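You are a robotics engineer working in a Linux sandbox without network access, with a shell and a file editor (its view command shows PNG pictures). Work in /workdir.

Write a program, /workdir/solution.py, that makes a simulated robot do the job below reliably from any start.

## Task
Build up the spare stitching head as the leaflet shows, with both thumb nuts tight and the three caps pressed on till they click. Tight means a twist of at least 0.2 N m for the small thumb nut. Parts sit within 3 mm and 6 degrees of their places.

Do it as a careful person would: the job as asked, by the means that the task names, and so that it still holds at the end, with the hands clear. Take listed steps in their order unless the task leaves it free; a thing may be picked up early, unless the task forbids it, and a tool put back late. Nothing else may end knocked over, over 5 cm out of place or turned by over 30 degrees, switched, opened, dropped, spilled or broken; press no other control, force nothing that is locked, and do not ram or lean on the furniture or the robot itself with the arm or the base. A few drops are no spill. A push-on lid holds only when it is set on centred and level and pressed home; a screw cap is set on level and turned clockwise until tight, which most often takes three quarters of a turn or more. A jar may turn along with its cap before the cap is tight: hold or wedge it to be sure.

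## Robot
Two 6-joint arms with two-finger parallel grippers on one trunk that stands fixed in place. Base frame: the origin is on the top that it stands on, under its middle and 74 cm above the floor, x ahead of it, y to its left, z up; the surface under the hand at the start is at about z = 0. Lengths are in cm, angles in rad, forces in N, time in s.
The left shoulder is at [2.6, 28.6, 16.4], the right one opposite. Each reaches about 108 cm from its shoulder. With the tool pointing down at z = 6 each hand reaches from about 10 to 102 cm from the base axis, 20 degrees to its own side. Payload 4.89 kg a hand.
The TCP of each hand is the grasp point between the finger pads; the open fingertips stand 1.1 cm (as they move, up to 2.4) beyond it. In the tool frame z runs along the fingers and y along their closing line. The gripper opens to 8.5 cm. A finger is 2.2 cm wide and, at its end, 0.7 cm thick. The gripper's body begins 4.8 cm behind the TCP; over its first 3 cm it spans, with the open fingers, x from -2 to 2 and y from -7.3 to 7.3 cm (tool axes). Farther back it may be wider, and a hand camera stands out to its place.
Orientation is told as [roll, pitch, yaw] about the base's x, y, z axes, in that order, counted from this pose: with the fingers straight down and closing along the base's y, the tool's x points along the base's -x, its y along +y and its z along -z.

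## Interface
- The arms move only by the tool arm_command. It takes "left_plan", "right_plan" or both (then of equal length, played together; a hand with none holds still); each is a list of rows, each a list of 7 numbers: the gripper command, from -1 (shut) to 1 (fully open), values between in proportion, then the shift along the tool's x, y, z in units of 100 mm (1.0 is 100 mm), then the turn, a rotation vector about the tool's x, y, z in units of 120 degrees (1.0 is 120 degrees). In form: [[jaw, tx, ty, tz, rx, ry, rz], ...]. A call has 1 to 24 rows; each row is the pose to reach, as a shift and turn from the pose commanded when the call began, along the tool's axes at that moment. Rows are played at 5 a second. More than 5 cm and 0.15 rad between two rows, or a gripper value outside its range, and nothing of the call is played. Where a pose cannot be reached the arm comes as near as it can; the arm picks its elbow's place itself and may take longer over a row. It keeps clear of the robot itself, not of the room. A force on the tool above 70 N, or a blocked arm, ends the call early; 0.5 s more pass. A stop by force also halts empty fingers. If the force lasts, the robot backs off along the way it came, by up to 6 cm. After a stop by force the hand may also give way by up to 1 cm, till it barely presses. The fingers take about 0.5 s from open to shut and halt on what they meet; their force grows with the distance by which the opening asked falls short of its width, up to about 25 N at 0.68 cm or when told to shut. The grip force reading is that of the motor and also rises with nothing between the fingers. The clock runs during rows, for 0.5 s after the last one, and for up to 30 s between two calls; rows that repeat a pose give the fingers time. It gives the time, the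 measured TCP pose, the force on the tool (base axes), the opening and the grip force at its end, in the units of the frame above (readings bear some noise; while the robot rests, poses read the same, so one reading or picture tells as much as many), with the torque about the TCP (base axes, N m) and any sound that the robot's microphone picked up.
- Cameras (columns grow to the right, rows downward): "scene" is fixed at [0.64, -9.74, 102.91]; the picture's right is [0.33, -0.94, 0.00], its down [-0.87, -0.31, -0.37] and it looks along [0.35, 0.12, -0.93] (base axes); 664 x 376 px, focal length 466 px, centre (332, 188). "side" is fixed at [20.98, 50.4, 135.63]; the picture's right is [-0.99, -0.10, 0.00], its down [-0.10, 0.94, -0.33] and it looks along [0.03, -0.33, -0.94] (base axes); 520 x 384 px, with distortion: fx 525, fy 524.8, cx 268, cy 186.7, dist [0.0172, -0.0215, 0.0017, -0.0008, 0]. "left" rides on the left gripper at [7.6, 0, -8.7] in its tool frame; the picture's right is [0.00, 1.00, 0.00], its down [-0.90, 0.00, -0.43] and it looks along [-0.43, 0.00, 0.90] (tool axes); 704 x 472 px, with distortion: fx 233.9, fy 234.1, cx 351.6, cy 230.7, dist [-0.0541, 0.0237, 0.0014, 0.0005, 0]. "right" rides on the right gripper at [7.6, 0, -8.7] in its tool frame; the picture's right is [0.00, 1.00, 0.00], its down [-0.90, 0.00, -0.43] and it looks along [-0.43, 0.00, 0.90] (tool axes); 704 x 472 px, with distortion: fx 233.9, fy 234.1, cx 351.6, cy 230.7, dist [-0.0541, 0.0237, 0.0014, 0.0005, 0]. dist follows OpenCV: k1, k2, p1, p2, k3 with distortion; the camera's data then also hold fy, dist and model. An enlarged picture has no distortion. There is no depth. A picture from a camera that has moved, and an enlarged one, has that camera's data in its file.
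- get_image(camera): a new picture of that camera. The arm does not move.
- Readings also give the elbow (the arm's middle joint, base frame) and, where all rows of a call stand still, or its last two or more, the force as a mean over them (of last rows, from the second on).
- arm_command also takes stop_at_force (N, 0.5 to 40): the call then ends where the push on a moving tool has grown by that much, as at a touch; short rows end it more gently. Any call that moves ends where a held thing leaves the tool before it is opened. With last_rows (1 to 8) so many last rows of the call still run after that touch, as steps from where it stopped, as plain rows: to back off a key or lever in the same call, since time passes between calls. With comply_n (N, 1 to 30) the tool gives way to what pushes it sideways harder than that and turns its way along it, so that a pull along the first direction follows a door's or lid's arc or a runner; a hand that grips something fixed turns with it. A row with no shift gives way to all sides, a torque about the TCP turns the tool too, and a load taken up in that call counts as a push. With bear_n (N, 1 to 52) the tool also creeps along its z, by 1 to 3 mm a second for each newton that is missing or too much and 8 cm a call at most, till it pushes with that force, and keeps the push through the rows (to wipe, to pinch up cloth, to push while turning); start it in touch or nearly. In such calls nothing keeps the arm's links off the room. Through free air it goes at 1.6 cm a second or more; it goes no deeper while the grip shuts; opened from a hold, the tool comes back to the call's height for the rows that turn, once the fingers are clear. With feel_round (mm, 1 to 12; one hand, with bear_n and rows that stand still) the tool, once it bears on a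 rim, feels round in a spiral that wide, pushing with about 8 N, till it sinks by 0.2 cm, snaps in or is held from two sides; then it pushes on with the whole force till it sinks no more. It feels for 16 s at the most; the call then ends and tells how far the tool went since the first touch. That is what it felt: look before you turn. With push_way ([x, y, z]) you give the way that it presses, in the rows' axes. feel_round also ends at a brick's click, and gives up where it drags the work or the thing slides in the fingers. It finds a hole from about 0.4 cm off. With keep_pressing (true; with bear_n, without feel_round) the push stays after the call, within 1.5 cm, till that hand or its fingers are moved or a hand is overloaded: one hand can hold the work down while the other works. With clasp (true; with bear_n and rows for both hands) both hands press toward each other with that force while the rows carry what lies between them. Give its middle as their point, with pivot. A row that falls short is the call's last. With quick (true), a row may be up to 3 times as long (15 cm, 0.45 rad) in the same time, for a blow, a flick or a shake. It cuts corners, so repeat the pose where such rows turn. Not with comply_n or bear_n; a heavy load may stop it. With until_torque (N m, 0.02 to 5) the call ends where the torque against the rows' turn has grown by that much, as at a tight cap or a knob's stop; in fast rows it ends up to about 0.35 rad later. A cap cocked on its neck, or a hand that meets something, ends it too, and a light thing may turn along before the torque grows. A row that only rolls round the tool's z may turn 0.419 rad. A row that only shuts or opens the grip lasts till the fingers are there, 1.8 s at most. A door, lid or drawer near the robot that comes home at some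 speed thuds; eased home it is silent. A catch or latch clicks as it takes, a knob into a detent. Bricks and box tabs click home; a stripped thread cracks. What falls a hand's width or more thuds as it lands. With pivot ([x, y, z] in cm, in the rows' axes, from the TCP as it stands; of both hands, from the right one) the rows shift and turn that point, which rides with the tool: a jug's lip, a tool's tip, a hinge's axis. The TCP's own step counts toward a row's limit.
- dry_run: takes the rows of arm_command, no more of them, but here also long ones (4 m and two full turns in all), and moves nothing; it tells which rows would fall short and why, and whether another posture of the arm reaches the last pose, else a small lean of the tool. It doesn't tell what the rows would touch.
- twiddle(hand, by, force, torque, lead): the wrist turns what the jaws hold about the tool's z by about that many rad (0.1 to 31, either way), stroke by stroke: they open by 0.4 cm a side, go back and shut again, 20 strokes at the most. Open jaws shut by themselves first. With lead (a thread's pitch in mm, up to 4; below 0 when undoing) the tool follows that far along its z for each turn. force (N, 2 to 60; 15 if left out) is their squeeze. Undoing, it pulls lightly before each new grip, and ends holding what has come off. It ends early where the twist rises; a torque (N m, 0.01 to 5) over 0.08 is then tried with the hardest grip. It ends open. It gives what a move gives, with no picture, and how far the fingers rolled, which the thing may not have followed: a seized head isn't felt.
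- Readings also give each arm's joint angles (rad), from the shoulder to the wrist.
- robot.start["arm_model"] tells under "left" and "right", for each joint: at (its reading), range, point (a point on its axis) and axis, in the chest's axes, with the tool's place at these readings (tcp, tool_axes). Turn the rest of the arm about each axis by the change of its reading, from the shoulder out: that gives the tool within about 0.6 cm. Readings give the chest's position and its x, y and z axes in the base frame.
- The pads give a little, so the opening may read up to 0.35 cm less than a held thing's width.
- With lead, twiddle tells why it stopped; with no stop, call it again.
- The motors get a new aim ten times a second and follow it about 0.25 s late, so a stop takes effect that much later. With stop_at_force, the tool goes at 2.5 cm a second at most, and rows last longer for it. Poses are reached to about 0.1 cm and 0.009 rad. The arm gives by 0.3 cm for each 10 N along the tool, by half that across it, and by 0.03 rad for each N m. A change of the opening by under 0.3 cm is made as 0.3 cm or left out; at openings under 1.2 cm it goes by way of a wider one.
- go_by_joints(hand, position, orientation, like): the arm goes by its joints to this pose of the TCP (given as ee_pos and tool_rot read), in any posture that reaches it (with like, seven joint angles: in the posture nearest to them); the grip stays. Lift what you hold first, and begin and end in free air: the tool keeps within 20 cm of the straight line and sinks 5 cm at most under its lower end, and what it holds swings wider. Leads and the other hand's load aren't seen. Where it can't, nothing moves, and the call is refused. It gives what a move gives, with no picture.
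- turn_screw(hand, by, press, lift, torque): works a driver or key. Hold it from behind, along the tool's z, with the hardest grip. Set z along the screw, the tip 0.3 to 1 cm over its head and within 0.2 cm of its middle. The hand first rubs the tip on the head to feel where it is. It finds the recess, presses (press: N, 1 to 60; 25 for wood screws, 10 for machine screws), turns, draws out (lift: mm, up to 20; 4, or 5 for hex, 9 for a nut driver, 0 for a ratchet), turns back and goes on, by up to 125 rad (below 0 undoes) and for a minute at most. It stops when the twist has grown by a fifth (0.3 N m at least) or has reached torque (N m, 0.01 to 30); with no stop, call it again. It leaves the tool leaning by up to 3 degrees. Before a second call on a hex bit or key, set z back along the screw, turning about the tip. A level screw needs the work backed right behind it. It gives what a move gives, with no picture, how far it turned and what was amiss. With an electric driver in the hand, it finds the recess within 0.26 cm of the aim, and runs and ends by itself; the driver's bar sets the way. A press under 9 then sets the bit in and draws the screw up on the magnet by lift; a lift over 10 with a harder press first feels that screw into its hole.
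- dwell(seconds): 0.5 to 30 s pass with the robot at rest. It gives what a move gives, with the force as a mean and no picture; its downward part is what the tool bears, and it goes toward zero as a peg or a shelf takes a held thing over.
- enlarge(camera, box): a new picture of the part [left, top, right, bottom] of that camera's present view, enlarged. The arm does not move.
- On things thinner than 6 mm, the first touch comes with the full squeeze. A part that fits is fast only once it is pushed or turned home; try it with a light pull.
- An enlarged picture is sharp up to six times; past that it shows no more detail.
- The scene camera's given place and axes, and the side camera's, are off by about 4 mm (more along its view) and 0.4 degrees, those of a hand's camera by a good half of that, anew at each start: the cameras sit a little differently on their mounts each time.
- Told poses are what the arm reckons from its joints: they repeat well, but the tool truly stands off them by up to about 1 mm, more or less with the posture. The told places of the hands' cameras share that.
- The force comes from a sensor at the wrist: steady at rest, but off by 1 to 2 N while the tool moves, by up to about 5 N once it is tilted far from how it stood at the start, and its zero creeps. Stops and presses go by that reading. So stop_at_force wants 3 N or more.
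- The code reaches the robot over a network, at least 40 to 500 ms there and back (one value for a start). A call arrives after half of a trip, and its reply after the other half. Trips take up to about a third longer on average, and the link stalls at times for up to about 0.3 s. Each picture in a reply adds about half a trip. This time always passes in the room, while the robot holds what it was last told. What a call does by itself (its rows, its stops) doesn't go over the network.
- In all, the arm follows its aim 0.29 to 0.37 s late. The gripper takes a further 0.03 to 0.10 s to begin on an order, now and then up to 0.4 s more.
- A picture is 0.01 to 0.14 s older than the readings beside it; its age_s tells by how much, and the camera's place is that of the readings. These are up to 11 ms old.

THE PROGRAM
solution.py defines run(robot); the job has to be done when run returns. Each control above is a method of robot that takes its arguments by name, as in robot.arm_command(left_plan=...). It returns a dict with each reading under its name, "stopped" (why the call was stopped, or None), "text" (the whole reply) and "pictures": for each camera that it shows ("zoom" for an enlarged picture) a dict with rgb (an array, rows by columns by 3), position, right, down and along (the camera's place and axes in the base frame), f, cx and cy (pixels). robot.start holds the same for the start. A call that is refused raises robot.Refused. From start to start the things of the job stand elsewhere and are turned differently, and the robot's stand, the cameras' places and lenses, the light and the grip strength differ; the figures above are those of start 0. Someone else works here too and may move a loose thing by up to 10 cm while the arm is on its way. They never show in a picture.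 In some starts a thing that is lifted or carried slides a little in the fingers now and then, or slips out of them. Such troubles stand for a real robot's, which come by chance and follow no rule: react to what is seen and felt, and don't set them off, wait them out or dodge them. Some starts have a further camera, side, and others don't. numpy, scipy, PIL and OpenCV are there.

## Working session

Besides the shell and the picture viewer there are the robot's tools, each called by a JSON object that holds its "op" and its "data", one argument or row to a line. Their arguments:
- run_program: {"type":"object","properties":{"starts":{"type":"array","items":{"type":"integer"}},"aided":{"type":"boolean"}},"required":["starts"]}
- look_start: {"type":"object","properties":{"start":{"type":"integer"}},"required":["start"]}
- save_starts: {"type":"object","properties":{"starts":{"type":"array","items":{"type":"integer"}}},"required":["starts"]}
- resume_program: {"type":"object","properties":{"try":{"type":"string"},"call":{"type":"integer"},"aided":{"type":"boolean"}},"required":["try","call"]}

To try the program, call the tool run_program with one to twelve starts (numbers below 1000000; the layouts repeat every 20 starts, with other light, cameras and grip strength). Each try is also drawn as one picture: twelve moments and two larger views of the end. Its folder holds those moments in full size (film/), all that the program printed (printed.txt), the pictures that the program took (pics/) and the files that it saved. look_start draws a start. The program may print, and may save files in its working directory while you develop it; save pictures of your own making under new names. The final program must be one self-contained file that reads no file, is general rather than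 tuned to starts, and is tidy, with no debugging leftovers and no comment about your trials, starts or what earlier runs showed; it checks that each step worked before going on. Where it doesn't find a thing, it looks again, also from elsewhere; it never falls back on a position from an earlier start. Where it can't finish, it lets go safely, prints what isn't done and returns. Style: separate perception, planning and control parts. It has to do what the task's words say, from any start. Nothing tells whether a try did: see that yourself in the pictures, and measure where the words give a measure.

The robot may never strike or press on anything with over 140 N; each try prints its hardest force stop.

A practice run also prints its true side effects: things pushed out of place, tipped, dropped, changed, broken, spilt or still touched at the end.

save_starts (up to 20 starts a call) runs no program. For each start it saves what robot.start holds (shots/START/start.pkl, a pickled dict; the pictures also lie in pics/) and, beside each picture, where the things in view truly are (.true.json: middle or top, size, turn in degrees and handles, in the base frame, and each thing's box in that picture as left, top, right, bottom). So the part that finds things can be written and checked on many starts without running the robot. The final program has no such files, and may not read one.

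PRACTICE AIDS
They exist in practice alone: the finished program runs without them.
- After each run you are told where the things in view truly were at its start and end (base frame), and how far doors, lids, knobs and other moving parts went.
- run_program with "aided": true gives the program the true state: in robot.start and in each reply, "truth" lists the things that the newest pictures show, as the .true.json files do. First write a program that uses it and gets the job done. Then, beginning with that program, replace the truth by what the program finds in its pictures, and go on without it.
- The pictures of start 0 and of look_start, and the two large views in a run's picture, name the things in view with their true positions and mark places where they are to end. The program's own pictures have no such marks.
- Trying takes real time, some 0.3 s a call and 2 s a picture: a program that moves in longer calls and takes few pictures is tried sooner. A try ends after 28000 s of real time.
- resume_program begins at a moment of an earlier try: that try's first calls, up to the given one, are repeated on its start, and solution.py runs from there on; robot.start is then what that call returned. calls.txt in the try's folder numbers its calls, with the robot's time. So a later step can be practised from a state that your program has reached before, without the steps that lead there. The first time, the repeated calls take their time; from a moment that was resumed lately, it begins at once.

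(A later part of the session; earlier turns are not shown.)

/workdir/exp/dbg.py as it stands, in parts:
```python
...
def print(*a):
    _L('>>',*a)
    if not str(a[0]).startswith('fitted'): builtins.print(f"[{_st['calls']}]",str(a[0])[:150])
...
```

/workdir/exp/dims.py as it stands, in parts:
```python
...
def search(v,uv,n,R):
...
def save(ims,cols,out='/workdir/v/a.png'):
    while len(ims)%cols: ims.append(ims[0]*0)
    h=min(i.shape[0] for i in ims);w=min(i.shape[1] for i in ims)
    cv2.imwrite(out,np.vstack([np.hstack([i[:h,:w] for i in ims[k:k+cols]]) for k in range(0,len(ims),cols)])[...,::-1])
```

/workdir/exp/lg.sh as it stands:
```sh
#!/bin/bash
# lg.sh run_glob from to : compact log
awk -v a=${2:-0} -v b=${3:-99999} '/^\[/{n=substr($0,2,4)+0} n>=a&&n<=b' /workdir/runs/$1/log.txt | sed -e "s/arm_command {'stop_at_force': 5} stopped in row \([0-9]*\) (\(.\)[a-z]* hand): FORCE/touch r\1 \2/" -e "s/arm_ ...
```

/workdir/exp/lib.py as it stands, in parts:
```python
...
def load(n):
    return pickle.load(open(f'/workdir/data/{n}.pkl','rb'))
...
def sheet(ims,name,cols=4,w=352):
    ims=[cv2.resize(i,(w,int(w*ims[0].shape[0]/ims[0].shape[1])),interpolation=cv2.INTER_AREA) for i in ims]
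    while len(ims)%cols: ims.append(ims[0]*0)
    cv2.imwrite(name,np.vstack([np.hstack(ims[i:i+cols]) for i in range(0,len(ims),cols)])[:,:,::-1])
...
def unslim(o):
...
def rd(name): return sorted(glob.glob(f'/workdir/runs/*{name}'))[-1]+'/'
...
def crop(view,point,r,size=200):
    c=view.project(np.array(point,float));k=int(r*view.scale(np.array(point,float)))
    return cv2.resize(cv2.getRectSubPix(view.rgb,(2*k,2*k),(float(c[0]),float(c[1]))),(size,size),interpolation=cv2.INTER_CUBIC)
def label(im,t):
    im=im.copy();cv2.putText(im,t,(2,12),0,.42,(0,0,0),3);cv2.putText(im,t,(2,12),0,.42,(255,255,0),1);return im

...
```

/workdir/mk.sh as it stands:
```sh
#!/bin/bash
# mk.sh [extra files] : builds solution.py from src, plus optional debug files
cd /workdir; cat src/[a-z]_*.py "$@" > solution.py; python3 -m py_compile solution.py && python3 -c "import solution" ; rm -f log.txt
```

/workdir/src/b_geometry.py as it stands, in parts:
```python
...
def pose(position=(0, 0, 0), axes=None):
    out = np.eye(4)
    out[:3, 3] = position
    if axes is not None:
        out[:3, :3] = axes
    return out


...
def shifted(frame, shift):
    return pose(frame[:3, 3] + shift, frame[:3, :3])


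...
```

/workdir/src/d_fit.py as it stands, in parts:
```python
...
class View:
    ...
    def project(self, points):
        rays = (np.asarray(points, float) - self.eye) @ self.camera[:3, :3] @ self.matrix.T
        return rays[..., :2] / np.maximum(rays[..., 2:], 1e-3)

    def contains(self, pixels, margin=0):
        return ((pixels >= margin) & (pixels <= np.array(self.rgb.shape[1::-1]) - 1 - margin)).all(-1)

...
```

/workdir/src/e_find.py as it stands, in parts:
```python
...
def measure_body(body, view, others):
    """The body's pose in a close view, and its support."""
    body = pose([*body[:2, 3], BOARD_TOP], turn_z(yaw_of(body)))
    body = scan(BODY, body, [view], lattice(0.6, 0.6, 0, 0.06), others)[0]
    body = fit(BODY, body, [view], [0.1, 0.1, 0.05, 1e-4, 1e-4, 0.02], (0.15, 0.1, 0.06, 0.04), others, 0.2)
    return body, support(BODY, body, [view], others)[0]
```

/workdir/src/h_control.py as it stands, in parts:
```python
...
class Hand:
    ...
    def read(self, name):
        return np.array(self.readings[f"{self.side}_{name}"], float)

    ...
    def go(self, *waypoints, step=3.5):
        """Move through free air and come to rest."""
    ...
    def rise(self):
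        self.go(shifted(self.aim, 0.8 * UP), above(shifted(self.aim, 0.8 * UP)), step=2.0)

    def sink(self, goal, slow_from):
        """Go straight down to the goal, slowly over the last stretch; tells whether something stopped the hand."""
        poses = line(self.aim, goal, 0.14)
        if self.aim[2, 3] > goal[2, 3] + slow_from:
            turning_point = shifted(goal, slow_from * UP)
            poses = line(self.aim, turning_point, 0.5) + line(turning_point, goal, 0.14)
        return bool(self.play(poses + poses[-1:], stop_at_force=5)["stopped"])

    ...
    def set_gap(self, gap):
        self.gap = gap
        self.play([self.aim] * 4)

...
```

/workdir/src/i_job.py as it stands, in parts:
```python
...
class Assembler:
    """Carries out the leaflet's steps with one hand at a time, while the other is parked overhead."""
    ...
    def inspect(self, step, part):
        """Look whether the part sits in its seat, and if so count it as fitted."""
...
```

```bash
cd /workdir; cat > exp/t3.py <<'E'
exec(open('/workdir/exp/lib.py').read())
import os
ims=[]
for f in sorted(glob.glob(rd('029_start408')+'*inspect.pkl'))[6:]:
    a=unslim(pickle.load(open(f,'rb')))
    v=max(a[2],key=lambda v:-np.abs(v.project(np.array([32,0.8,5.]))-[352,236]).max())
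    if v.contains(v.project(np.array([32,0.8,5.]))): ims.append(label(crop(v,[32,0.8,5],4,300),os.path.basename(f)))
for f in sorted(glob.glob(rd('029_start408')+'*measure_body.pkl'))[7:]:
    v=unslim(pickle.load(open(f,'rb')))[1]
    if v.contains(v.project(np.array([32,0.8,5.]))): ims.append(label(crop(v,[32,0.8,5],4,300),os.path.basename(f)))
sheet(ims,'/workdir/v/t3.png',5,260)
E
python3 exp/t3.py; W=200 exp/lg.sh 029_start408 330 640 | grep -v "measure_"
```

```text
[ 339] inspect feed roller [-0.01 0.04 0.01] 0.3 0.88 553
[ 339] >> fitted the feed roller
[ 347] locate feed roller [ 46.93 -26.62 1.89] moved [-0.01 0.02 -0.01] tilt 0 score 0.84
[ 355] picked right gap 4.8 cost -1.65 lean 0 op 3.41 F 43.5 held [-0. 0. 1.87]
[ 363] touch r7 r
[ 363] inserted [-0.02 0.03 0.02]
[ 373] inspect feed roller [-0.04 0.03 0. ] 0.4 0.86 600
[ 373] >> fitted the feed roller
[ 381] locate roller cap [23.92 7.78 1.78] moved [ 0.06 -0.04 -0.01] tilt 0 score 0.83
[ 389] picked right gap 3.1 cost -1.6 lean 0 op 1.68 F 43.5 held [-0.02 -0. 2.05]
[ 396] touch r20 r
[ 396] inserted [-0.07 0.03 0.14]
[ 400] touch r11 r
[ 401] arm_command {'bear_n': 25} heard: snap
[ 402] pressed 25 [33.89 6.95 10. ] True
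[ 411] inspect roller cap [ 0.02 -0. 0.03] 0.3 0.75 724
[ 411] >> fitted the roller cap
[ 419] locate roller cap [15.6 17.42 0.6 ] moved [ 0.04 -0.1 -0.01] tilt 0 score 0.73
[ 427] picked right gap 3.1 cost -1.65 lean 0 op 1.68 F 44.0 held [-0. -0. 2.08]
[ 434] touch r19 r
[ 434] inserted [-0.03 0.04 0.19]
[ 438] touch r11 r
[ 439] arm_command {'bear_n': 25} heard: snap
[ 440] pressed 25 [30.38 7.04 10.02] True
[ 449] inspect roller cap [ 0. 0.03 -0. ] 0.5 0.72 927
[ 449] >> fitted the roller cap
[ 457] locate crank cap [45.8 26.48 1.84] moved [ 0.04 -0.1 0.04] tilt 0 score 0.75
[ 465] picked right gap 2.9 cost -1.65 lean 0 op 1.49 F 43.5 held [0.03 0. 2.09]
[ 472] touch r16 r
[ 472] inserted [-0.02 0.03 0.22]
[ 476] touch r12 r
[ 477] arm_command {'bear_n': 25} heard: snap
[ 478] pressed 25 [33.89 12.31 10.84] True
[ 487] inspect crank cap [-0.02 -0.14 0.06] 0.6 0.76 1120
[ 487] >> fitted the crank cap
[ 500] locate face plate [33.61 40.08 2.3 ] moved [ 0.03 -0.03 0.63] tilt 0 score 0.86
[ 508] picked left gap 5.8 cost -1.52 lean 0 op 4.39 F 44.1 held [-0.01 0. 1.93]
[ 516] touch r5 l
[ 516] inserted [-0.02 -0.02 -0.01]
[ 526] inspect face plate [-0.04 0.02 0.03] 1.1 0.84 1301
[ 526] >> fitted the face plate
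[ 534] locate thumb nut [ 34.35 -16.12 1.87] moved [ 0.07 0.02 -0.02] tilt 0 score 0.88
[ 542] picked left gap 4.0 cost -1.65 lean 0 op 2.59 F 43.7 held [-0.02 0. 2.17]
[ 549] touch r17 l
[ 549] inserted [-0.01 0.05 0.53]
[ 550] twiddle {: 16, 'force': 15, 'torque': 0.3, 'lead': 1.0} fingers rolled: 16.005 | strokes: 7
[ 551] twiddle {: 16, 'force': 15, 'torque': 0.3, 'lead': 1.0} fingers rolled: 16.005 | strokes: 7
[ 552] twiddle {: 16, 'force': 15, 'torque': 0.3, 'lead': 1.0} fingers rolled: 5.899 | strokes: 5 | stopped: the twist at the wrist rose to the torque asked for
[ 562] inspect thumb nut [-0.01 0.01 0.02] 0.2 0.9 1919
[ 562] >> fitted the thumb nut
[ 570] locate thumb nut [ 37.84 -27.72 1.93] moved [0.07 0.13 0.02] tilt 0 score 0.85
[ 578] picked left gap 4.0 cost -1.65 lean 0 op 2.52 F 43.9 held [ 0. -0. 2.12]
[ 585] touch r17 l
[ 585] inserted [0.01 0.06 0.59]
[ 586] twiddle {: 16, 'force': 15, 'torque': 0.3, 'lead': 1.0} fingers rolled: 16.005 | strokes: 7
[ 587] twiddle {: 16, 'force': 15, 'torque': 0.3, 'lead': 1.0} fingers rolled: 16.005 | strokes: 7
[ 588] twiddle {: 16, 'force': 15, 'torque': 0.3, 'lead': 1.0} fingers rolled: 5.899 | strokes: 5 | stopped: the twist at the wrist rose to the torque asked for
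[ 598] inspect thumb nut [ 0. -0.01 0.05] 0.3 0.89 2538
[ 598] >> fitted the thumb nut
[ 606] locate wire swivel [44.2 10.51 2.38] moved [0.02 0.05 0.08] tilt 0 score 0.84
[ 614] picked left gap 2.8 cost -1.65 lean 0 op 1.37 F 43.5 held [ 0.04 -0. 2.51]
[ 621] touch r17 l
[ 621] inserted [ 0.02 -0.03 0.14]
[ 631] inspect wire swivel [-0.01 0.04 0.02] 0.2 0.81 2641
[ 631] >> fitted the wire swivel
[ 635] >> the stitching head is built up
```

View /workdir/v/t3.png

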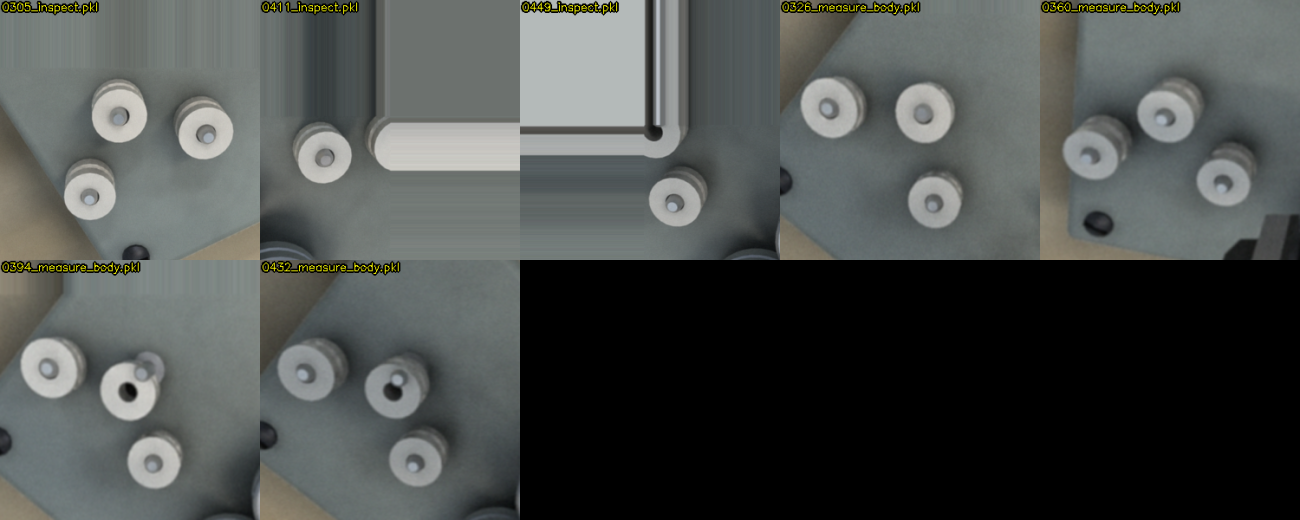

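View /workdir/runs/029_start408/film.png

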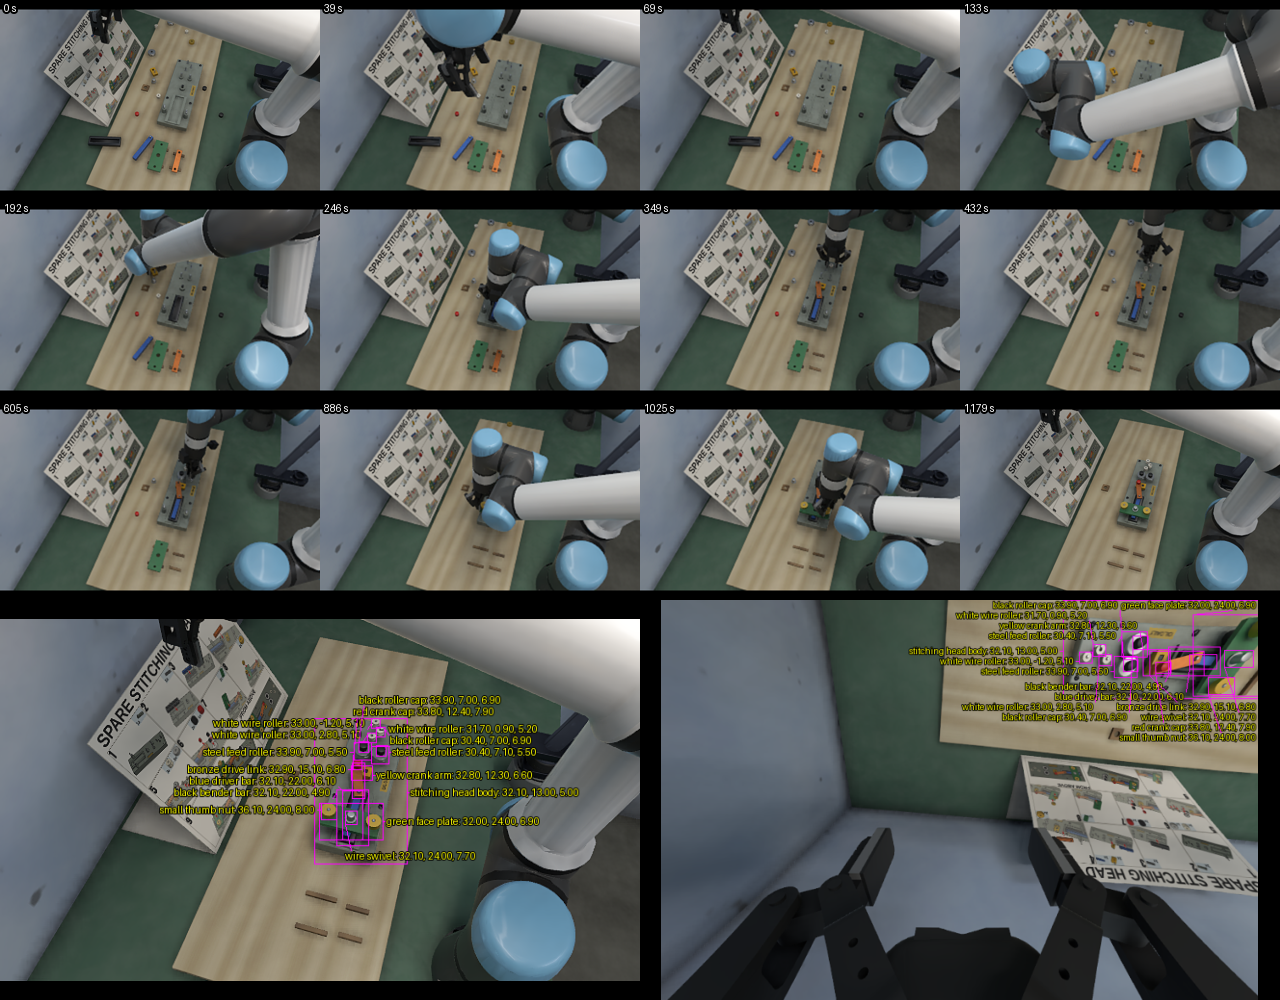

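```bash
cd /workdir; sed -n '355,394p' runs/029_start408/calls.txt | tr '\n' ';'; cat > solution.py <<'E'
def run(robot):
    print(robot.start['text'][:300])
    for t in robot.start.get('truth',[]):
        if 'wire roller' in str(t): print(t)
E
```

```text
355 505.9 s arm_command;356 506.5 s dry_run;357 506.6 s dry_run;358 510.2 s arm_command;359 510.3 s enlarge;360 510.5 s enlarge;361 512.2 s arm_command;362 517.7 s arm_command;363 519.7 s arm_command;364 521.4 s arm_command;365 523.0 s arm_command;366 523.1 s dry_run;367 523.2 s dry_run;368 524.7 s arm_command;369 524.7 s enlarge;370 524.8 s dry_run;371 524.9 s dry_run;372 528.4 s arm_command;373 528.5 s enlarge;374 528.7 s dry_run;375 528.7 s dry_run;376 530.4 s arm_command;377 530.5 s enlarge;378 530.6 s dry_run;379 530.7 s dry_run;380 534.1 s arm_command;381 534.2 s enlarge;382 534.9 s dry_run;383 535.2 s dry_run;384 535.2 s dry_run;385 536.7 s arm_command;386 542.2 s arm_command;387 543.5 s arm_command;388 545.2 s arm_command;389 547.3 s arm_command;390 547.6 s dry_run;391 547.6 s dry_run;392 549.5 s arm_command;393 549.6 s enlarge;394 549.8 s enlarge;
```

{"op": "resume_program", "data": {
  "try": "029_start408",
  "call": 373,
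  "aided": true
}}

```text
start 408: the program ran to its end; ended at 529 s after 0 calls; force stops 0; side effects: none; picture: runs/030_start408/film.png
truly, at the start (base frame, cm): stitching head body middle [32.1, 13.0, 5.0], turned -90.0 degrees; black bender bar middle [52.8, 40.1, 1.9], turned -166.0 degrees; blue driver bar middle [39.3, 38.7, 2.7], turned -109.0 degrees; yellow crank arm middle [45.7, 5.4, 2.6], turned 41.0 degrees; bronze drive link middle [27.1, 40.0, 2.3], turned -90.0 degrees; steel feed roller middle [49.8, -4.7, 1.9], turned -77.0 degrees; steel feed roller middle [46.9, -26.6, 1.9], turned -60.0 degrees; white wire roller middle [40.4, 16.6, 1.8], turned -159.0 degrees; white wire roller middle [53.0, -22.1, 1.8], turned -104.0 degrees; white wire roller middle [38.1, -22.4, 1.8], turned -24.0 degrees; green face plate middle [33.6, 40.0, 2.3], turned -90.0 degrees; wire swivel middle [44.2, 10.4, 2.4], turned -136.0 degrees; red crank cap middle [45.8, 26.5, 1.8], turned -158.0 degrees; black roller cap middle [15.6, 17.4, 0.6], turned -42.0 degrees; small thumb nut middle [34.3, -16.2, 1.9], turned 80.0 degrees; black roller cap middle [23.9, 7.8, 1.8], turned 134.0 degrees
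truly, at the end (base frame, cm): stitching head body middle [32.1, 13.0, 5.0], turned -90.0 degrees; black bender bar middle [32.1, 22.0, 4.9], turned 90.0 degrees; blue driver bar middle [32.1, 22.0, 6.1], turned -90.0 degrees; yellow crank arm middle [32.9, 12.3, 6.6], turned -90.0 degrees; bronze drive link middle [33.0, 15.1, 6.8], turned -72.0 degrees; steel feed roller middle [33.9, 7.0, 5.5], turned -61.0 degrees; steel feed roller middle [30.4, 7.0, 5.5], turned -45.0 degrees; white wire roller middle [31.2, 0.8, 5.1], turned -84.0 degrees; white wire roller middle [33.0, -1.2, 5.1], turned -149.0 degrees; white wire roller middle [33.0, 2.8, 5.1], turned 5.0 degrees; green face plate middle [33.6, 40.0, 2.3], turned -90.0 degrees; wire swivel middle [44.2, 10.4, 2.4], turned -137.0 degrees; red crank cap middle [45.8, 26.5, 1.8], turned -158.0 degrees; black roller cap middle [15.6, 17.4, 0.6], turned -42.0 degrees; small thumb nut middle [34.3, -16.2, 1.9], turned 80.0 degrees; black roller cap middle [23.9, 7.8, 1.8], turned 134.0 degrees
4.95 times; it has an f, cx and cy of its own
{'name': 'white wire roller', 'centre': [31.2, 0.8, 5.1], 'size': [1.6, 1.6, 1.2], 'yaw': -84.0, 'tilt': 0, 'foot_top_z': [4.5, 5.7]}
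{'name': 'white wire roller', 'centre': [33.0, -1.2, 5.1], 'size': [1.6, 1.6, 1.2], 'yaw': -149.0, 'tilt': 0, 'foot_top_z': [4.5, 5.7]}
{'name': 'white wire roller', 'centre': [33.0, 2.8, 5.1], 'size': [1.6, 1.6, 1.2], 'yaw': 5.0, 'tilt': 0, 'foot_top_z': [4.5, 5.7]}
```

```bash
cd /workdir; cat > solution.py <<'E'
def run(robot):
    print(robot.start['text'][:600])
    for i in range(4):
        r=robot.get_image(camera='scene')
        print([(t['centre'],t['yaw'],t['tilt']) for t in r.get('truth',[]) if 'wire roller' in t['name']])
        robot.dwell(seconds=2)
E
```

```text
(no output)
```

{"op": "resume_program", "data": {
  "try": "029_start408",
  "call": 385,
  "aided": true
}}

```text
start 408: the program ran to its end; ended at 547 s after 8 calls; force stops 0; side effects: none; picture: runs/031_start408/film.png
truly, at the start (base frame, cm): stitching head body middle [32.1, 13.0, 5.0], turned -90.0 degrees; black bender bar middle [52.8, 40.1, 1.9], turned -166.0 degrees; blue driver bar middle [39.3, 38.7, 2.7], turned -109.0 degrees; yellow crank arm middle [45.7, 5.4, 2.6], turned 41.0 degrees; bronze drive link middle [27.1, 40.0, 2.3], turned -90.0 degrees; steel feed roller middle [49.8, -4.7, 1.9], turned -77.0 degrees; steel feed roller middle [46.9, -26.6, 1.9], turned -60.0 degrees; white wire roller middle [40.4, 16.6, 1.8], turned -159.0 degrees; white wire roller middle [53.0, -22.1, 1.8], turned -104.0 degrees; white wire roller middle [38.1, -22.4, 1.8], turned -24.0 degrees; green face plate middle [33.6, 40.0, 2.3], turned -90.0 degrees; wire swivel middle [44.2, 10.4, 2.4], turned -136.0 degrees; red crank cap middle [45.8, 26.5, 1.8], turned -158.0 degrees; black roller cap middle [15.6, 17.4, 0.6], turned -42.0 degrees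; small thumb nut middle [34.3, -16.2, 1.9], turned 80.0 degrees; black roller cap middle [23.9, 7.8, 1.8], turned 134.0 degrees
truly, at the end (base frame, cm): stitching head body middle [32.1, 13.0, 5.0], turned -90.0 degrees; black bender bar middle [32.1, 22.0, 4.9], turned 90.0 degrees; blue driver bar middle [32.1, 22.0, 6.1], turned -90.0 degrees; yellow crank arm middle [32.9, 12.3, 6.6], turned -90.0 degrees; bronze drive link middle [33.0, 15.1, 6.8], turned -72.0 degrees; steel feed roller middle [33.9, 7.0, 5.5], turned -61.0 degrees; steel feed roller middle [30.4, 7.0, 5.5], turned -45.0 degrees; white wire roller middle [31.2, 0.8, 5.1], turned -84.0 degrees; white wire roller middle [33.0, -1.2, 5.1], turned -149.0 degrees; white wire roller middle [33.0, 2.8, 5.1], turned 5.0 degrees; green face plate middle [33.6, 40.0, 2.3], turned -90.0 degrees; wire swivel middle [44.2, 10.4, 2.4], turned -137.0 degrees; red crank cap middle [45.8, 26.5, 1.8], turned -158.0 degrees; black roller cap middle [15.6, 17.4, 0.6], turned -42.0 degrees; small thumb nut middle [34.3, -16.2, 1.9], turned 80.0 degrees; black roller cap middle [23.9, 7.8, 1.8], turned 134.0 degrees
time: 536.7
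left_ee_pos: [12.77, 3.15, 63.95]
left_tool_rot: [-0.002, -0.001, -1.051]
left_wrist_force: [0.7, 0.3, 0.7]
left_wrist_torque: [-0.02, 0.12, -0.03]
left_opening: 8.52
left_grip_force: 0.1
left_joint angles: [1.051, 0.023, 0.0, 0.705, 0.73, 1.569, 0.0]
left_elbow: [5.89, 40.83, 58.89]
right_ee_pos: [23.93, 7.84, 13.53]
right_tool_rot: [-0.004, -0.004, 0.26]
right_wrist_force: [1.0, -0.9, 0.1]
right_wrist_torque: [0.12, 0.15, 0.02]
right_opening: 3.12
right_grip_force: 0.0
right_joint angles: [0.972, 0.185, 0.0, 1.936, 2.121, 1.574, 0.712]
right_elbow: [9.78, -35.11, 58.2]
right join
[([31.2, 0.8, 5.1], -84.0, 0), ([33.0, -1.2, 5.1], -149.0, 0), ([33.0, 2.8, 5.1], 5.0, 0)]
[([31.2, 0.8, 5.1], -84.0, 0), ([33.0, -1.2, 5.1], -149.0, 0), ([33.0, 2.8, 5.1], 5.0, 0)]
[([31.2, 0.8, 5.1], -84.0, 0), ([33.0, -1.2, 5.1], -149.0, 0), ([33.0, 2.8, 5.1], 5.0, 0)]
[([31.2, 0.8, 5.1], -84.0, 0), ([33.0, -1.2, 5.1], -149.0, 0), ([33.0, 2.8, 5.1], 5.0, 0)]
```

```bash
cd /workdir; cat runs/031_start408/printed.txt | cut -c1-250; W=300 exp/lg.sh 029_start411 60 125
```

```text
time: 536.7
left_ee_pos: [12.77, 3.15, 63.95]
left_tool_rot: [-0.002, -0.001, -1.051]
left_wrist_force: [0.7, 0.3, 0.7]
left_wrist_torque: [-0.02, 0.12, -0.03]
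left_opening: 8.52
left_grip_force: 0.1
left_joint angles: [1.051, 0.023, 0.0, 0.705, 0.73, 1.569, 0.0]
left_elbow: [5.89, 40.83, 58.89]
right_ee_pos: [23.93, 7.84, 13.53]
right_tool_rot: [-0.004, -0.004, 0.26]
right_wrist_force: [1.0, -0.9, 0.1]
right_wrist_torque: [0.12, 0.15, 0.02]
right_opening: 3.12
right_grip_force: 0.0
right_joint angles: [0.972, 0.185, 0.0, 1.936, 2.121, 1.574, 0.712]
right_elbow: [9.78, -35.11, 58.2]
right join
[([31.2, 0.8, 5.1], -84.0, 0), ([33.0, -1.2, 5.1], -149.0, 0), ([33.0, 2.8, 5.1], 5.0, 0)]
[([31.2, 0.8, 5.1], -84.0, 0), ([33.0, -1.2, 5.1], -149.0, 0), ([33.0, 2.8, 5.1], 5.0, 0)]
[([31.2, 0.8, 5.1], -84.0, 0), ([33.0, -1.2, 5.1], -149.0, 0), ([33.0, 2.8, 5.1], 5.0, 0)]
[([31.2, 0.8, 5.1], -84.0, 0), ([33.0, -1.2, 5.1], -149.0, 0), ([33.0, 2.8, 5.1], 5.0, 0)]
[ 71] locate bender bar [44.51 39.26 1.9 ] moved [-0.01 -0.02 -0.02] tilt 3 score 0.71
[ 79] picked left gap 4.6 cost -1.65 lean 3 op 3.19 F 40.9 held [0.05 0. 2.27]
[ 83] measure_hold [-0.08 -0.12 -0. ] [-0.02 -3.54 -0.1 ] 0.76
[ 84] measure_body [-0.15 -0.05 0.01] 0.66
[ 88] measure_hold [ 0.01 0.04 -0.01] [0. 0. 0.] 0.75
[ 89] measure_body [0.02 0. 0.01] 0.72
[ 91] touch r18 l
[ 92] feel [-0.06, 0.08, -0.51] | stops so far: 1, the hardest at 95 N | stopped in row 3 (left hand): the force on the tool passed its limit at 95 N (the readings are from after the stop)
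[ 92] inserted [-0.07 -0.05 0.09]
[ 93] arm_command {} stops so far: 2, the hardest at 95 N | stopped in row 1 (left hand): the force on the tool passed its limit at 70 N (the readings are from after the stop)
[ 94] arm_command {} stops so far: 2, the hardest at 95 N
[ 97] arm_command {} stops so far: 2, the hardest at 95 N
[ 101] arm_command {} stops so far: 2, the hardest at 95 N
[ 102] inspect bender bar [-0.06 -0.1 0.02] 2.5 0.67 291
[ 102] >> fitted the bender bar
[ 105] arm_command {} stops so far: 2, the hardest at 95 N
[ 109] arm_command {} stops so far: 2, the hardest at 95 N
[ 110] locate crank arm [36.71 20.57 1.8 ] moved [ 0.07 -0.01 0. ] tilt 0 score 0.85
[ 114] arm_command {} stops so far: 2, the hardest at 95 N
[ 115] arm_command {'stop_at_force': 5} stops so far: 2, the hardest at 95 N
[ 116] arm_command {'stop_at_force': 5} stops so far: 2, the hardest at 95 N
[ 117] arm_command {} stops so far: 2, the hardest at 95 N
[ 118] arm_command {} stops so far: 2, the hardest at 95 N
[ 118] picked left gap 3.6 cost -1.54 lean 0 op 2.21 F 40.8 held [ 0. -0. 2.07]
[ 121] arm_command {} stops so far: 2, the hardest at 95 N
[ 122] measure_hold [-0.01 0.01 0. ] [ 0.04 1.94 -0.02] 0.8
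[ 123] measure_body [-0.01 0.02 -0.01] 0.86
[ 125] arm_command {} stops so far: 2, the hardest at 95 N
```

```bash
cd /workdir; cat > exp/probe.py <<'E'

def run(robot):
    np.set_printoptions(precision=2,suppress=True,linewidth=170)
    robot.start['pictures']={s:robot.get_image(camera=s)['pictures'][s] for s in('left','right')}
    a=Assembler(robot);R,L=a.hands
    R.gap=3.1
    def show(n):
        r=robot.get_image(camera='scene')
        print(n,R.pose[:3,3],R.read('wrist_force'),[(t['centre'],t['yaw'],t['tilt']) for t in r.get('truth',[]) if 'wire roller' in t['name'] or 'roller cap' in t['name']])
    g=pose([*R.aim[:2,3],3.86],R.aim[:3,:3])
    R.sink(g,1.2);show('sunk')
    R.set_gap(0.0);show('shut')
    R.rise();show('up')
    R.go(shifted(R.aim,np.array([10,-0.8,0])),step=3.0);show('over')
E
./mk.sh exp/probe.py
```

```text
(no output)
```

{"op": "resume_program", "data": {
  "try": "029_start408",
  "call": 385,
  "aided": true
}}

```text
start 408: the program ran to its end; ended at 550 s after 11 calls; force stops 0; side effects: roller cap is still touched; picture: runs/032_start408/film.png
truly, at the start (base frame, cm): stitching head body middle [32.1, 13.0, 5.0], turned -90.0 degrees; black bender bar middle [52.8, 40.1, 1.9], turned -166.0 degrees; blue driver bar middle [39.3, 38.7, 2.7], turned -109.0 degrees; yellow crank arm middle [45.7, 5.4, 2.6], turned 41.0 degrees; bronze drive link middle [27.1, 40.0, 2.3], turned -90.0 degrees; steel feed roller middle [49.8, -4.7, 1.9], turned -77.0 degrees; steel feed roller middle [46.9, -26.6, 1.9], turned -60.0 degrees; white wire roller middle [40.4, 16.6, 1.8], turned -159.0 degrees; white wire roller middle [53.0, -22.1, 1.8], turned -104.0 degrees; white wire roller middle [38.1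, -22.4, 1.8], turned -24.0 degrees; green face plate middle [33.6, 40.0, 2.3], turned -90.0 degrees; wire swivel middle [44.2, 10.4, 2.4], turned -136.0 degrees; red crank cap middle [45.8, 26.5, 1.8], turned -158.0 degrees; black roller cap middle [15.6, 17.4, 0.6], turned -42.0 degrees; small thumb nut middle [34.3, -16.2, 1.9], turned 80.0 degrees; black roller cap middle [23.9, 7.8, 1.8], turned 134.0 degrees
truly, at the end (base frame, cm): stitching head body middle [32.1, 13.0, 5.0], turned -90.0 degrees; black bender bar middle [32.1, 22.0, 4.9], turned 90.0 degrees; blue driver bar middle [32.1, 22.0, 6.1], turned -90.0 degrees; yellow crank arm middle [32.9, 12.3, 6.6], turned -90.0 degrees; bronze drive link middle [33.0, 15.1, 6.8], turned -72.0 degrees; steel feed roller middle [33.9, 7.0, 5.5], turned -61.0 degrees; steel feed roller middle [30.4, 7.0, 5.5], turned -45.0 degrees; white wire roller middle [31.2, 0.8, 5.1], turned -84.0 degrees; white wire roller middle [33.0, -1.2, 5.1], turned -149.0 degrees; white wire roller middle [33.0, 2.8, 5.1], turned 5.0 degrees; green face plate middle [33.6, 40.0, 2.3], turned -90.0 degrees; wire swivel middle [44.2, 10.4, 2.4], turned -137.0 degrees; red crank cap middle [45.8, 26.5, 1.8], turned -158.0 degrees; black roller cap middle [15.6, 17.4, 0.6], turned -42.0 degrees; small thumb nut middle [34.3, -16.2, 1.9], turned 80.0 degrees; black roller cap middle [33.9, 7.0, 11.4], turned 134.0 degrees
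sunk [23.9   7.86  3.86] [ 0.5 -1.1  0.7] [([31.2, 0.8, 5.1], -84.0, 0), ([33.0, -1.2, 5.1], -149.0, 0), ([33.0, 2.8, 5.1], 5.0, 0), ([15.6, 17.4, 0.6], -42.0, 0), ([23.9, 7.8, 1.8], 134.0, 0)]
shut [23.9   7.86  3.87] [ 0.6 -1.2  0.8] [([31.2, 0.8, 5.1], -84.0, 0), ([33.0, -1.2, 5.1], -149.0, 0), ([33.0, 2.8, 5.1], 5.0, 0), ([15.6, 17.4, 0.6], -42.0, 0), ([23.9, 7.8, 1.8], 134.0, 0)]
up [23.87  7.81 13.49] [ 0.2 -0.4  0.4] [([31.2, 0.8, 5.1], -84.0, 0), ([33.0, -1.2, 5.1], -149.0, 0), ([33.0, 2.8, 5.1], 5.0, 0), ([15.6, 17.4, 0.6], -42.0, 0), ([23.9, 7.8, 11.4], 134.0, 0)]
over [33.95  6.99 13.44] [ 0.6 -0.5  0.7] [([31.2, 0.8, 5.1], -84.0, 0), ([33.0, -1.2, 5.1], -149.0, 0), ([33.0, 2.8, 5.1], 5.0, 0), ([15.6, 17.4, 0.6], -42.0, 0), ([33.9, 7.0, 11.4], 134.0, 0)]
```

```bash
cd /workdir; cat > exp/feel.py <<'E'
import glob,re,collections,sys
n=collections.Counter();f=collections.defaultdict(list)
for d in sorted(glob.glob('/workdir/runs/0'+sys.argv[1]+'_*/log.txt')):
    L=open(d).read().splitlines();kind=None;cur=[];hold=[]
    for i,l in enumerate(L):
        m=re.search(r'locate (\w+ \w+) .*tilt (\d+)',l)
        if m: kind=m[1];cur=[];hold=[];tilt=m[2]
        if 'measure_hold' in l: hold.append(re.sub(r'\s+',' ',l[22:]))
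        if 'feel_round' in l: cur.append(re.search(r'touch: (\[.*?\])',l)[1]+(' FORCE' if 'passed its limit' in l else '') if 'touch:' in l else l[60:140])
        if 'inserted' in l:
            n[kind]+=1
            if cur: f[kind].append((d[14:26],l[1:5],tilt,hold[0],cur,re.sub(r'\s+',' ',l[17:])))
for k in n:
    print(k,n[k],len(f[k]))
    if k in sys.argv[2]:
        for x in f[k]: print('   ',*x)
E
python3 exp/feel.py '[12][1489]' 'bender bar,driver bar'
```

```text
bender bar 47 39
    018_start202   93 0  [-0.12 -0.02 0.04] [0. 0. 0.] 0.86 ['[-0.06, 0.04, -0.61]']  [-0.06 -0.02 -0.13]
    018_start204   81 4  [-0.01 -0.06 0.05] [0. 0. 0.] 0.9 ['[0.05, -0.03, -0.52]']  [-0.02 -0.04 -0.11]
    018_start205   94 4  [-0.19 0. 0.18] [0. 0. 0.] 0.8 ['[0.04, -0.03, -0.4]']  [-0.05 0.03 -0.22]
    018_start206   94 3  [-0.2 0.03 0.07] [0. 0. 0.] 0.83 ['[0.06, 0.07, -0.32]']  [-0.01 0.02 0.12]
    018_start206  127 4  [-0.05 -0.01 -0. ] [0. 0. 0.] 0.79 ['[-0.05, -0.02, -0.58] FORCE']  [ 0.06 0. -0.12]
    018_start211   93 3  [-0.16 -0.03 0.05] [0. 0. 0.] 0.82 ['[0.0, 0.01, -0.4]']  [-0.09 -0. -0.25]
    018_start211  142 3  [-0.07 -0.06 0.11] [0. 0. 0.] 0.82 ['[0.02, 0.34, -0.65]']  [-0.11 0.01 -0.16]
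    018_start213   94 3  [-0.02 0.11 0.12] [0. 0. 0.] 0.81 ['[-0.03, 0.1, -0.6]']  [-0.14 -0.02 -0.14]
    018_start214   87 8  [ 0.04 0.06 -0.17] [0. 0. 0.] 0.75 ['[-0.03, -0.11, -0.35]']  [ 0.12 -0.03 0.05]
    018_start236   88 25  [0. 0.06 0.12] [0. 0. 0.] 0.75 ['[-0.13, 0.0, -0.59]']  [ 0.01 -0.08 -0.09]
    021_start200   87 2  [ 0.02 -0.09 0.12] [0. 0. 0.] 0.72 ['[-0.03, 0.0, -0.58]']  [-0.01 0.03 -0.2 ]
    021_start203   93 0  [-0.1 -0.03 0.04] [0. 0. 0.] 0.79 ['[0.01, 0.1, -0.59]']  [-0.08 0. -0.16]
    021_start211   93 3  [-0.14 -0.04 0.08] [0. 0. 0.] 0.8 ['[0.03, 0.06, -0.35]']  [-0.18 0.02 -0.25]
    021_start212   97 0  [0.16 0.04 0.24] [-0.01 -3.69 0.06] 0.68 ['[-0.03, -0.07, -0.43]']  [ 0.11 0. -0.21]
    021_start215   94 3  [-0.11 -0.01 0.07] [0. 0. 0.] 0.75 ['[-0.03, 0.1, -0.69]']  [-0.11 -0.02 -0.2 ]
    021_start217   94 3  [-0.17 -0.02 0.07] [0. 0. 0.] 0.83 ['[-0.07, 0.12, -0.66]']  [-0.14 -0.05 -0.2 ]
    021_start218   81 3  [ 0.01 -0.01 0.05] [0. 0. 0.] 0.85 ['[0.05, -0.04, -0.54]']  [ 0.02 0.05 -0.14]
    021_start219   97 0  [0.2 0.07 0.17] [ 0.01 -3.31 -0.11] 0.72 ['[-0.01, -0.11, -0.58]']  [ 0.08 -0.02 -0.16]
    021_start232   94 3  [-0.05 0.1 0.18] [0. 0. 0.] 0.77 ['[-0.05, 0.15, -0.66]']  [-0.21 -0.05 -0.38]
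    021_start235   88 2  [ 0.3 0.07 -0.02] [0. 0. 0.] 0.76 ['[0.02, 0.03, -0.3]']  [-0.07 0.05 -0.05]
    024_start300   87 0  [0.05 0.04 0.09] [0. 0. 0.] 0.76 ['[-0.09, -0.15, -0.37]']  [ 0.13 -0.05 0.05]
    024_start304   81 3  [ 0.02 -0.07 -0.03] [0. 0. 0.] 0.84 ['[0.06, -0.02, -0.56]']  [ 0.03 -0.03 -0.08]
    024_start307   81 0  [-0.04 0. -0.01] [0. 0. 0.] 0.83 ['[-0.01, -0.12, -0.47]']  [ 0.13 0.03 -0.08]
    024_start310  105 3  [-0.1 0.13 0.1 ] [0. 0. 0.] 0.89 ['[-0.03, 0.07, -0.33]']  [ 0.01 -0.03 -0.11]
    024_start311   87 3  [-0.01 0.05 0.05] [0. 0. 0.] 0.75 ['[-0.04, -0.09, -0.63]']  [ 0.09 -0.04 -0.19]
    024_start313   87 3  [-0.02 -0.08 0.09] [0. 0. 0.] 0.84 ['[-0.08, 0.05, -0.66]']  [-0.11 -0.04 -0.17]
    024_start314   87 10  [ 0.07 -0.07 0.07] [0. 0. 0.] 0.77 ['[-0.02, -0.04, -0.55]']  [ 0.03 -0.06 -0.15]
    024_start315   94 3  [-0.16 -0.03 0.13] [0. 0. 0.] 0.83 ['[-0.09, -0.01, -0.53]']  [-0.03 -0.1 -0.14]
    024_start316  142 0  [-0.03 -0.01 0.01] [0. 0. 0.] 0.83 ['[-0.06, 0.02, -0.41]']  [ 0.02 -0.03 -0.14]
    029_start401   87 2  [-0.09 0.01 0.03] [0. 0. 0.] 0.74 ['[0.03, -0.02, -0.54]']  [ 0.02 0.07 -0.14]
    029_start403   93 0  [-0.15 -0.04 0.08] [0. 0. 0.] 0.75 ['[-0.02, -0.03, -0.5]']  [-0.05 0. -0.21]
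    029_start405   89 5  [ 0.1 -0.06 0.34] [0. 0. 0.] 0.79 ['[-0.12, 0.04, -0.38]']  [ 0.04 -0. -0.18]
    029_start406   94 3  [ 0.57 -0.04 0.37] [ 0.01 -2.96 -0.06] 0.64 ['[-0.01, 0.28, -0.41]', '[-0.04, 0.11, -0.42]']  [-0.44 0.05 -0.11]
    029_start408   87 2  [ 0.07 -0.05 0.1 ] [0. 0. 0.] 0.83 ['[-0.05, 0.03, -0.52]']  [-0.01 -0.09 -0.14]
    029_start410   88 2  [ 0. -0.04 0.13] [0. 0. 0.] 0.83 ['[0.06, 0.01, -0.39]']  [ 0. 0.02 -0.17]
    029_start411   92 3  [-0.08 -0.12 -0. ] [-0.02 -3.54 -0.1 ] 0.76 ['[-0.06, 0.08, -0.51] FORCE']  [-0.07 -0.05 0.09]
    029_start412   87 0  [0.03 0.11 0.07] [0. 0. 0.] 0.82 ['[0.0, -0.17, -0.59]']  [ 0.12 -0.01 -0.09]
    029_start418   81 4  [ 0.05 -0.05 0.12] [0. 0. 0.] 0.8 ['[0.02, -0.07, -0.55]']  [ 0.03 0.07 -0.21]
    029_start419  102 0  [-0.08 0.06 -0.06] [0. 0. 0.] 0.77 ['[0.02, 0.03, -0.31]']  [ 0.09 -0.01 -0.03]
crank arm 45 9
driver bar 45 22
    018_start202  160 0  [ 0.01 0.04 -0.03] [0. 0. 0.] 0.7 ['[-0.06, 0.08, -0.99]']  [-0.09 -0.04 0.02]
    018_start204  155 0  [-0.03 -0.06 -0.1 ] [0. 0. 0.] 0.84 ['[-0.19, -0.09, -1.0]']  [-0.07 0.1 0.05]
    018_start205  163 0  [0.04 0.01 0.17] [0. 0. 0.] 0.85 ['[-0.01, 0.11, -0.98]']  [-0.07 0.03 0.03]
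    018_start206  194 0  [-0.02 -0. -0.04] [0. 0. 0.] 0.9 ['[0.02, 0.0, -0.97]']  [ 0.01 0.01 -0.04]
    018_start209  159 0  [-0.01 -0.06 -0.1 ] [0. 3.71 0.17] 0.81 ['[-0.16, 0.03, -0.17]']  [-0.11 -0.12 0.12]
    018_start211  209 0  [-0.06 0.07 0.02] [0. 0. 0.] 0.8 ['[-0.14, 0.04, -1.0]']  [-0.04 -0.09 -0.01]
    018_start213  162 0  [-0. -0.07 0.03] [0. 0. 0.] 0.84 ['[-0.1, -0.03, -0.99]']  [ 0.09 -0.02 -0.04]
    018_start214  155 0  [-0.12 -0.07 0.02] [0. 0. 0.] 0.86 ['[-0.15, -0.1, -0.96]']  [ 0.13 -0.03 -0.05]
    018_start236  155 0  [ 0.08 0.05 -0.07] [0. 0. 0.] 0.78 ['[-0.1, -0.03, -0.99]']  [ 0.05 -0.04 -0.02]
    021_start211  160 0  [-0.06 0.03 -0.03] [0. 0. 0.] 0.79 ['[-0.12, -0.01, -0.99]']  [ 0.01 -0.06 -0.04]
    021_start215  161 0  [0. 0.05 0.03] [0. 0. 0.] 0.77 ['[-0.1, -0.03, -0.98]']  [ 0.03 -0.07 -0.06]
    021_start217  170 0  [-0.06 0.02 -0.05] [0.01 3. 0.05] 0.89 ['[0.12, -0.08, -0.18]']  [0.05 0.15 0.06]
    021_start219  164 3  [ 0.18 0.09 -0.15] [0. 0. 0.] 0.74 ['[-0.11, 0.1, 0.04]']  [-0.09 -0.07 0.1 ]
    021_start235  155 0  [-0.01 -0.04 0. ] [0. 0. 0.] 0.88 ['[-0.14, -0.03, -1.0]']  [ 0.07 -0.03 -0.01]
    024_start304  156 0  [-0. -0.06 -0.09] [0. 0. 0.] 0.84 ['[-0.04, 0.01, -0.98]']  [-0.02 0.06 0.05]
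    024_start310  178 0  [0.11 0.11 0.14] [ 0.01 3.47 -0.23] 0.82 ['[-0.14, -0.08, -0.26]']  [ 0.08 -0.07 0.03]
    024_start311  158 0  [-0.08 -0.05 -0.08] [0. 0. 0.] 0.82 ['[0.07, 0.03, -0.94]']  [-0.02 0.09 -0.02]
    024_start314  154 0  [-0.01 0.06 -0.04] [0. 0. 0.] 0.78 ['[-0.17, 0.08, 0.01]']  [-0.05 -0.07 -0.05]
    029_start401  156 0  [ 0.09 -0.04 -0.07] [0. 0. 0.] 0.8 ['[-0.16, -0.08, 0.02]']  [ 0.08 -0.09 0.06]
    029_start402  153 0  [0. 0.04 0.03] [0. 0. 0.] 0.78 ['[-0.02, -0.11, -0.1]']  [ 0.18 0.02 -0.15]
    029_start408  154 0  [-0.01 0. -0.05] [0. 0. 0.] 0.88 ['[-0.09, -0.07, -0.99]']  [ 0.03 -0.03 0. ]
    029_start412  155 0  [ 0.01 -0.1 -0.09] [0. 0. 0.] 0.85 ['[-0.09, -0.16, -0.01]']  [ 0.19 0.02 -0.03]
drive link 44 0
wire roller 131 4
feed roller 85 1
roller cap 84 17
crank cap 41 8
face plate 41 2
thumb nut 80 6
wire swivel 37 15
```

```bash
cd /workdir; cat > exp/probe.py <<'E'

def run(robot):
    np.set_printoptions(precision=2,suppress=True,linewidth=170)
    print(robot.start['text'][:420])
    from PIL import Image
    def show(n):
        r=robot.get_image(camera='left')
        Image.fromarray(r['pictures']['left']['rgb']).save(f'my_{n}.png')
        print(n,[(t['centre'],t['yaw'],t['tilt'],t['foot_top_z']) for t in r.get('truth',[]) if 'bender' in t['name']])
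    show('a')
    for i in range(3):
        r=robot.dwell(seconds=0.5);print(r['left_ee_pos'],r['left_wrist_force'],r['left_wrist_torque'],r['left_opening'])
    show('b')
E
./mk.sh exp/probe.py
```

```text
(no output)
```

{"op": "resume_program", "data": {
  "try": "029_start411",
  "call": 92,
  "aided": true
}}

```text
start 411: the program ran to its end; ended at 205 s after 5 calls; force stops 1, the hardest at 95 N; side effects: bender bar is still touched; picture: runs/033_start411/film.png
truly, at the start (base frame, cm): stitching head body middle [27.1, 3.0, 5.0], turned -90.0 degrees; black bender bar middle [44.6, 39.3, 1.9], turned -154.0 degrees; blue driver bar middle [35.6, 30.0, 2.7], turned -90.0 degrees; yellow crank arm middle [36.8, 20.6, 2.6], turned -165.0 degrees; bronze drive link middle [22.1, 30.0, 2.3], turned -90.0 degrees; steel feed roller middle [36.7, -12.7, 1.9], turned 5.0 degrees; steel feed roller middle [48.7, -24.9, 1.6], turned 120.0 degrees; white wire roller middle [45.8, 6.9, 1.8], turned 33.0 degrees; white wire roller middle [47.6, -33.0, 1.8], turned 95.0 degrees; white wire roller middle [36.1, -32.3, 1.8], turned 25.0 degrees; green face plate middle [28.6, 30.0, 2.3], turned -90.0 degrees; wire swivel middle [41.7, -12.4, 2.4], turned 35.0 degrees; red crank cap middle [46.8, -1.3, 1.8], turned -133.0 degrees; black roller cap middle [15.0, -29.9, 0.6], turned 77.0 degrees; small thumb nut middle [34.3, -25.7, 1.9], turned -58.0 degrees; black roller cap middle [21.9, -23.8, 1.8], turned -117.0 degrees
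truly, at the end (base frame, cm): stitching head body middle [27.1, 3.0, 5.0], turned -90.0 degrees; black bender bar middle [27.1, 12.0, 5.0], turned 90.0 degrees; blue driver bar middle [35.6, 30.0, 2.7], turned -90.0 degrees; yellow crank arm middle [36.8, 20.6, 2.6], turned -165.0 degrees; bronze drive link middle [22.1, 30.0, 2.3], turned -90.0 degrees; steel feed roller middle [36.7, -12.7, 1.9], turned 5.0 degrees; steel feed roller middle [48.7, -24.9, 1.6], turned 120.0 degrees; white wire roller middle [45.8, 6.9, 1.8], turned 33.0 degrees; white wire roller middle [47.6, -33.0, 1.8], turned 95.0 degrees; white wire roller middle [36.1, -32.3, 1.8], turned 25.0 degrees; green face plate middle [28.6, 30.0, 2.3], turned -90.0 degrees; wire swivel middle [41.7, -12.4, 2.4], turned 35.0 degrees; red crank cap middle [46.8, -1.3, 1.8], turned -133.0 degrees; black roller cap middle [15.0, -29.9, 0.6], turned 77.0 degrees; small thumb nut middle [34.3, -25.7, 1.9], turned -58.0 degrees; black roller cap middle [21.9, -23.8, 1.8], turned -117.0 degrees
time: 199.1
left_ee_pos: [27.06, 11.98, 7.24]
left_tool_rot: [-0.007, 0.061, -1.573]
left_wrist_force: [1.7, -3.0, -2.9]
left_mean force: [-0.24, 0.02, 3.22]
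left_wrist_torque: [0.05, 0.13, -0.01]
left_opening: 3.19
left_grip_force: 40.3
left_joint angles: [0.618, -0.068, 0.0, 2.398, 2.29, 1.616, -0.955]
left_elbow: [3.22, 43.09, 58.8]
right_ee_pos: [12.83, -3.17, 63.97]
right_tool_rot: [-0.005, 0.002, 1.046]
right_w
a [([27.1, 12.0, 5.0], 90.0, 0, [4.3, 5.7])]
[27.05, 11.98, 7.22] [0.3, -0.8, -2.9] [0.08, 0.01, 0.02] 3.19
[27.05, 11.98, 7.22] [0.2, -0.9, -3.2] [0.1, -0.02, 0.02] 3.19
[27.05, 11.98, 7.22] [0.2, -0.8, -2.7] [0.11, -0.02, 0.03] 3.19
b [([27.1, 12.0, 5.0], 90.0, 0, [4.3, 5.7])]
```

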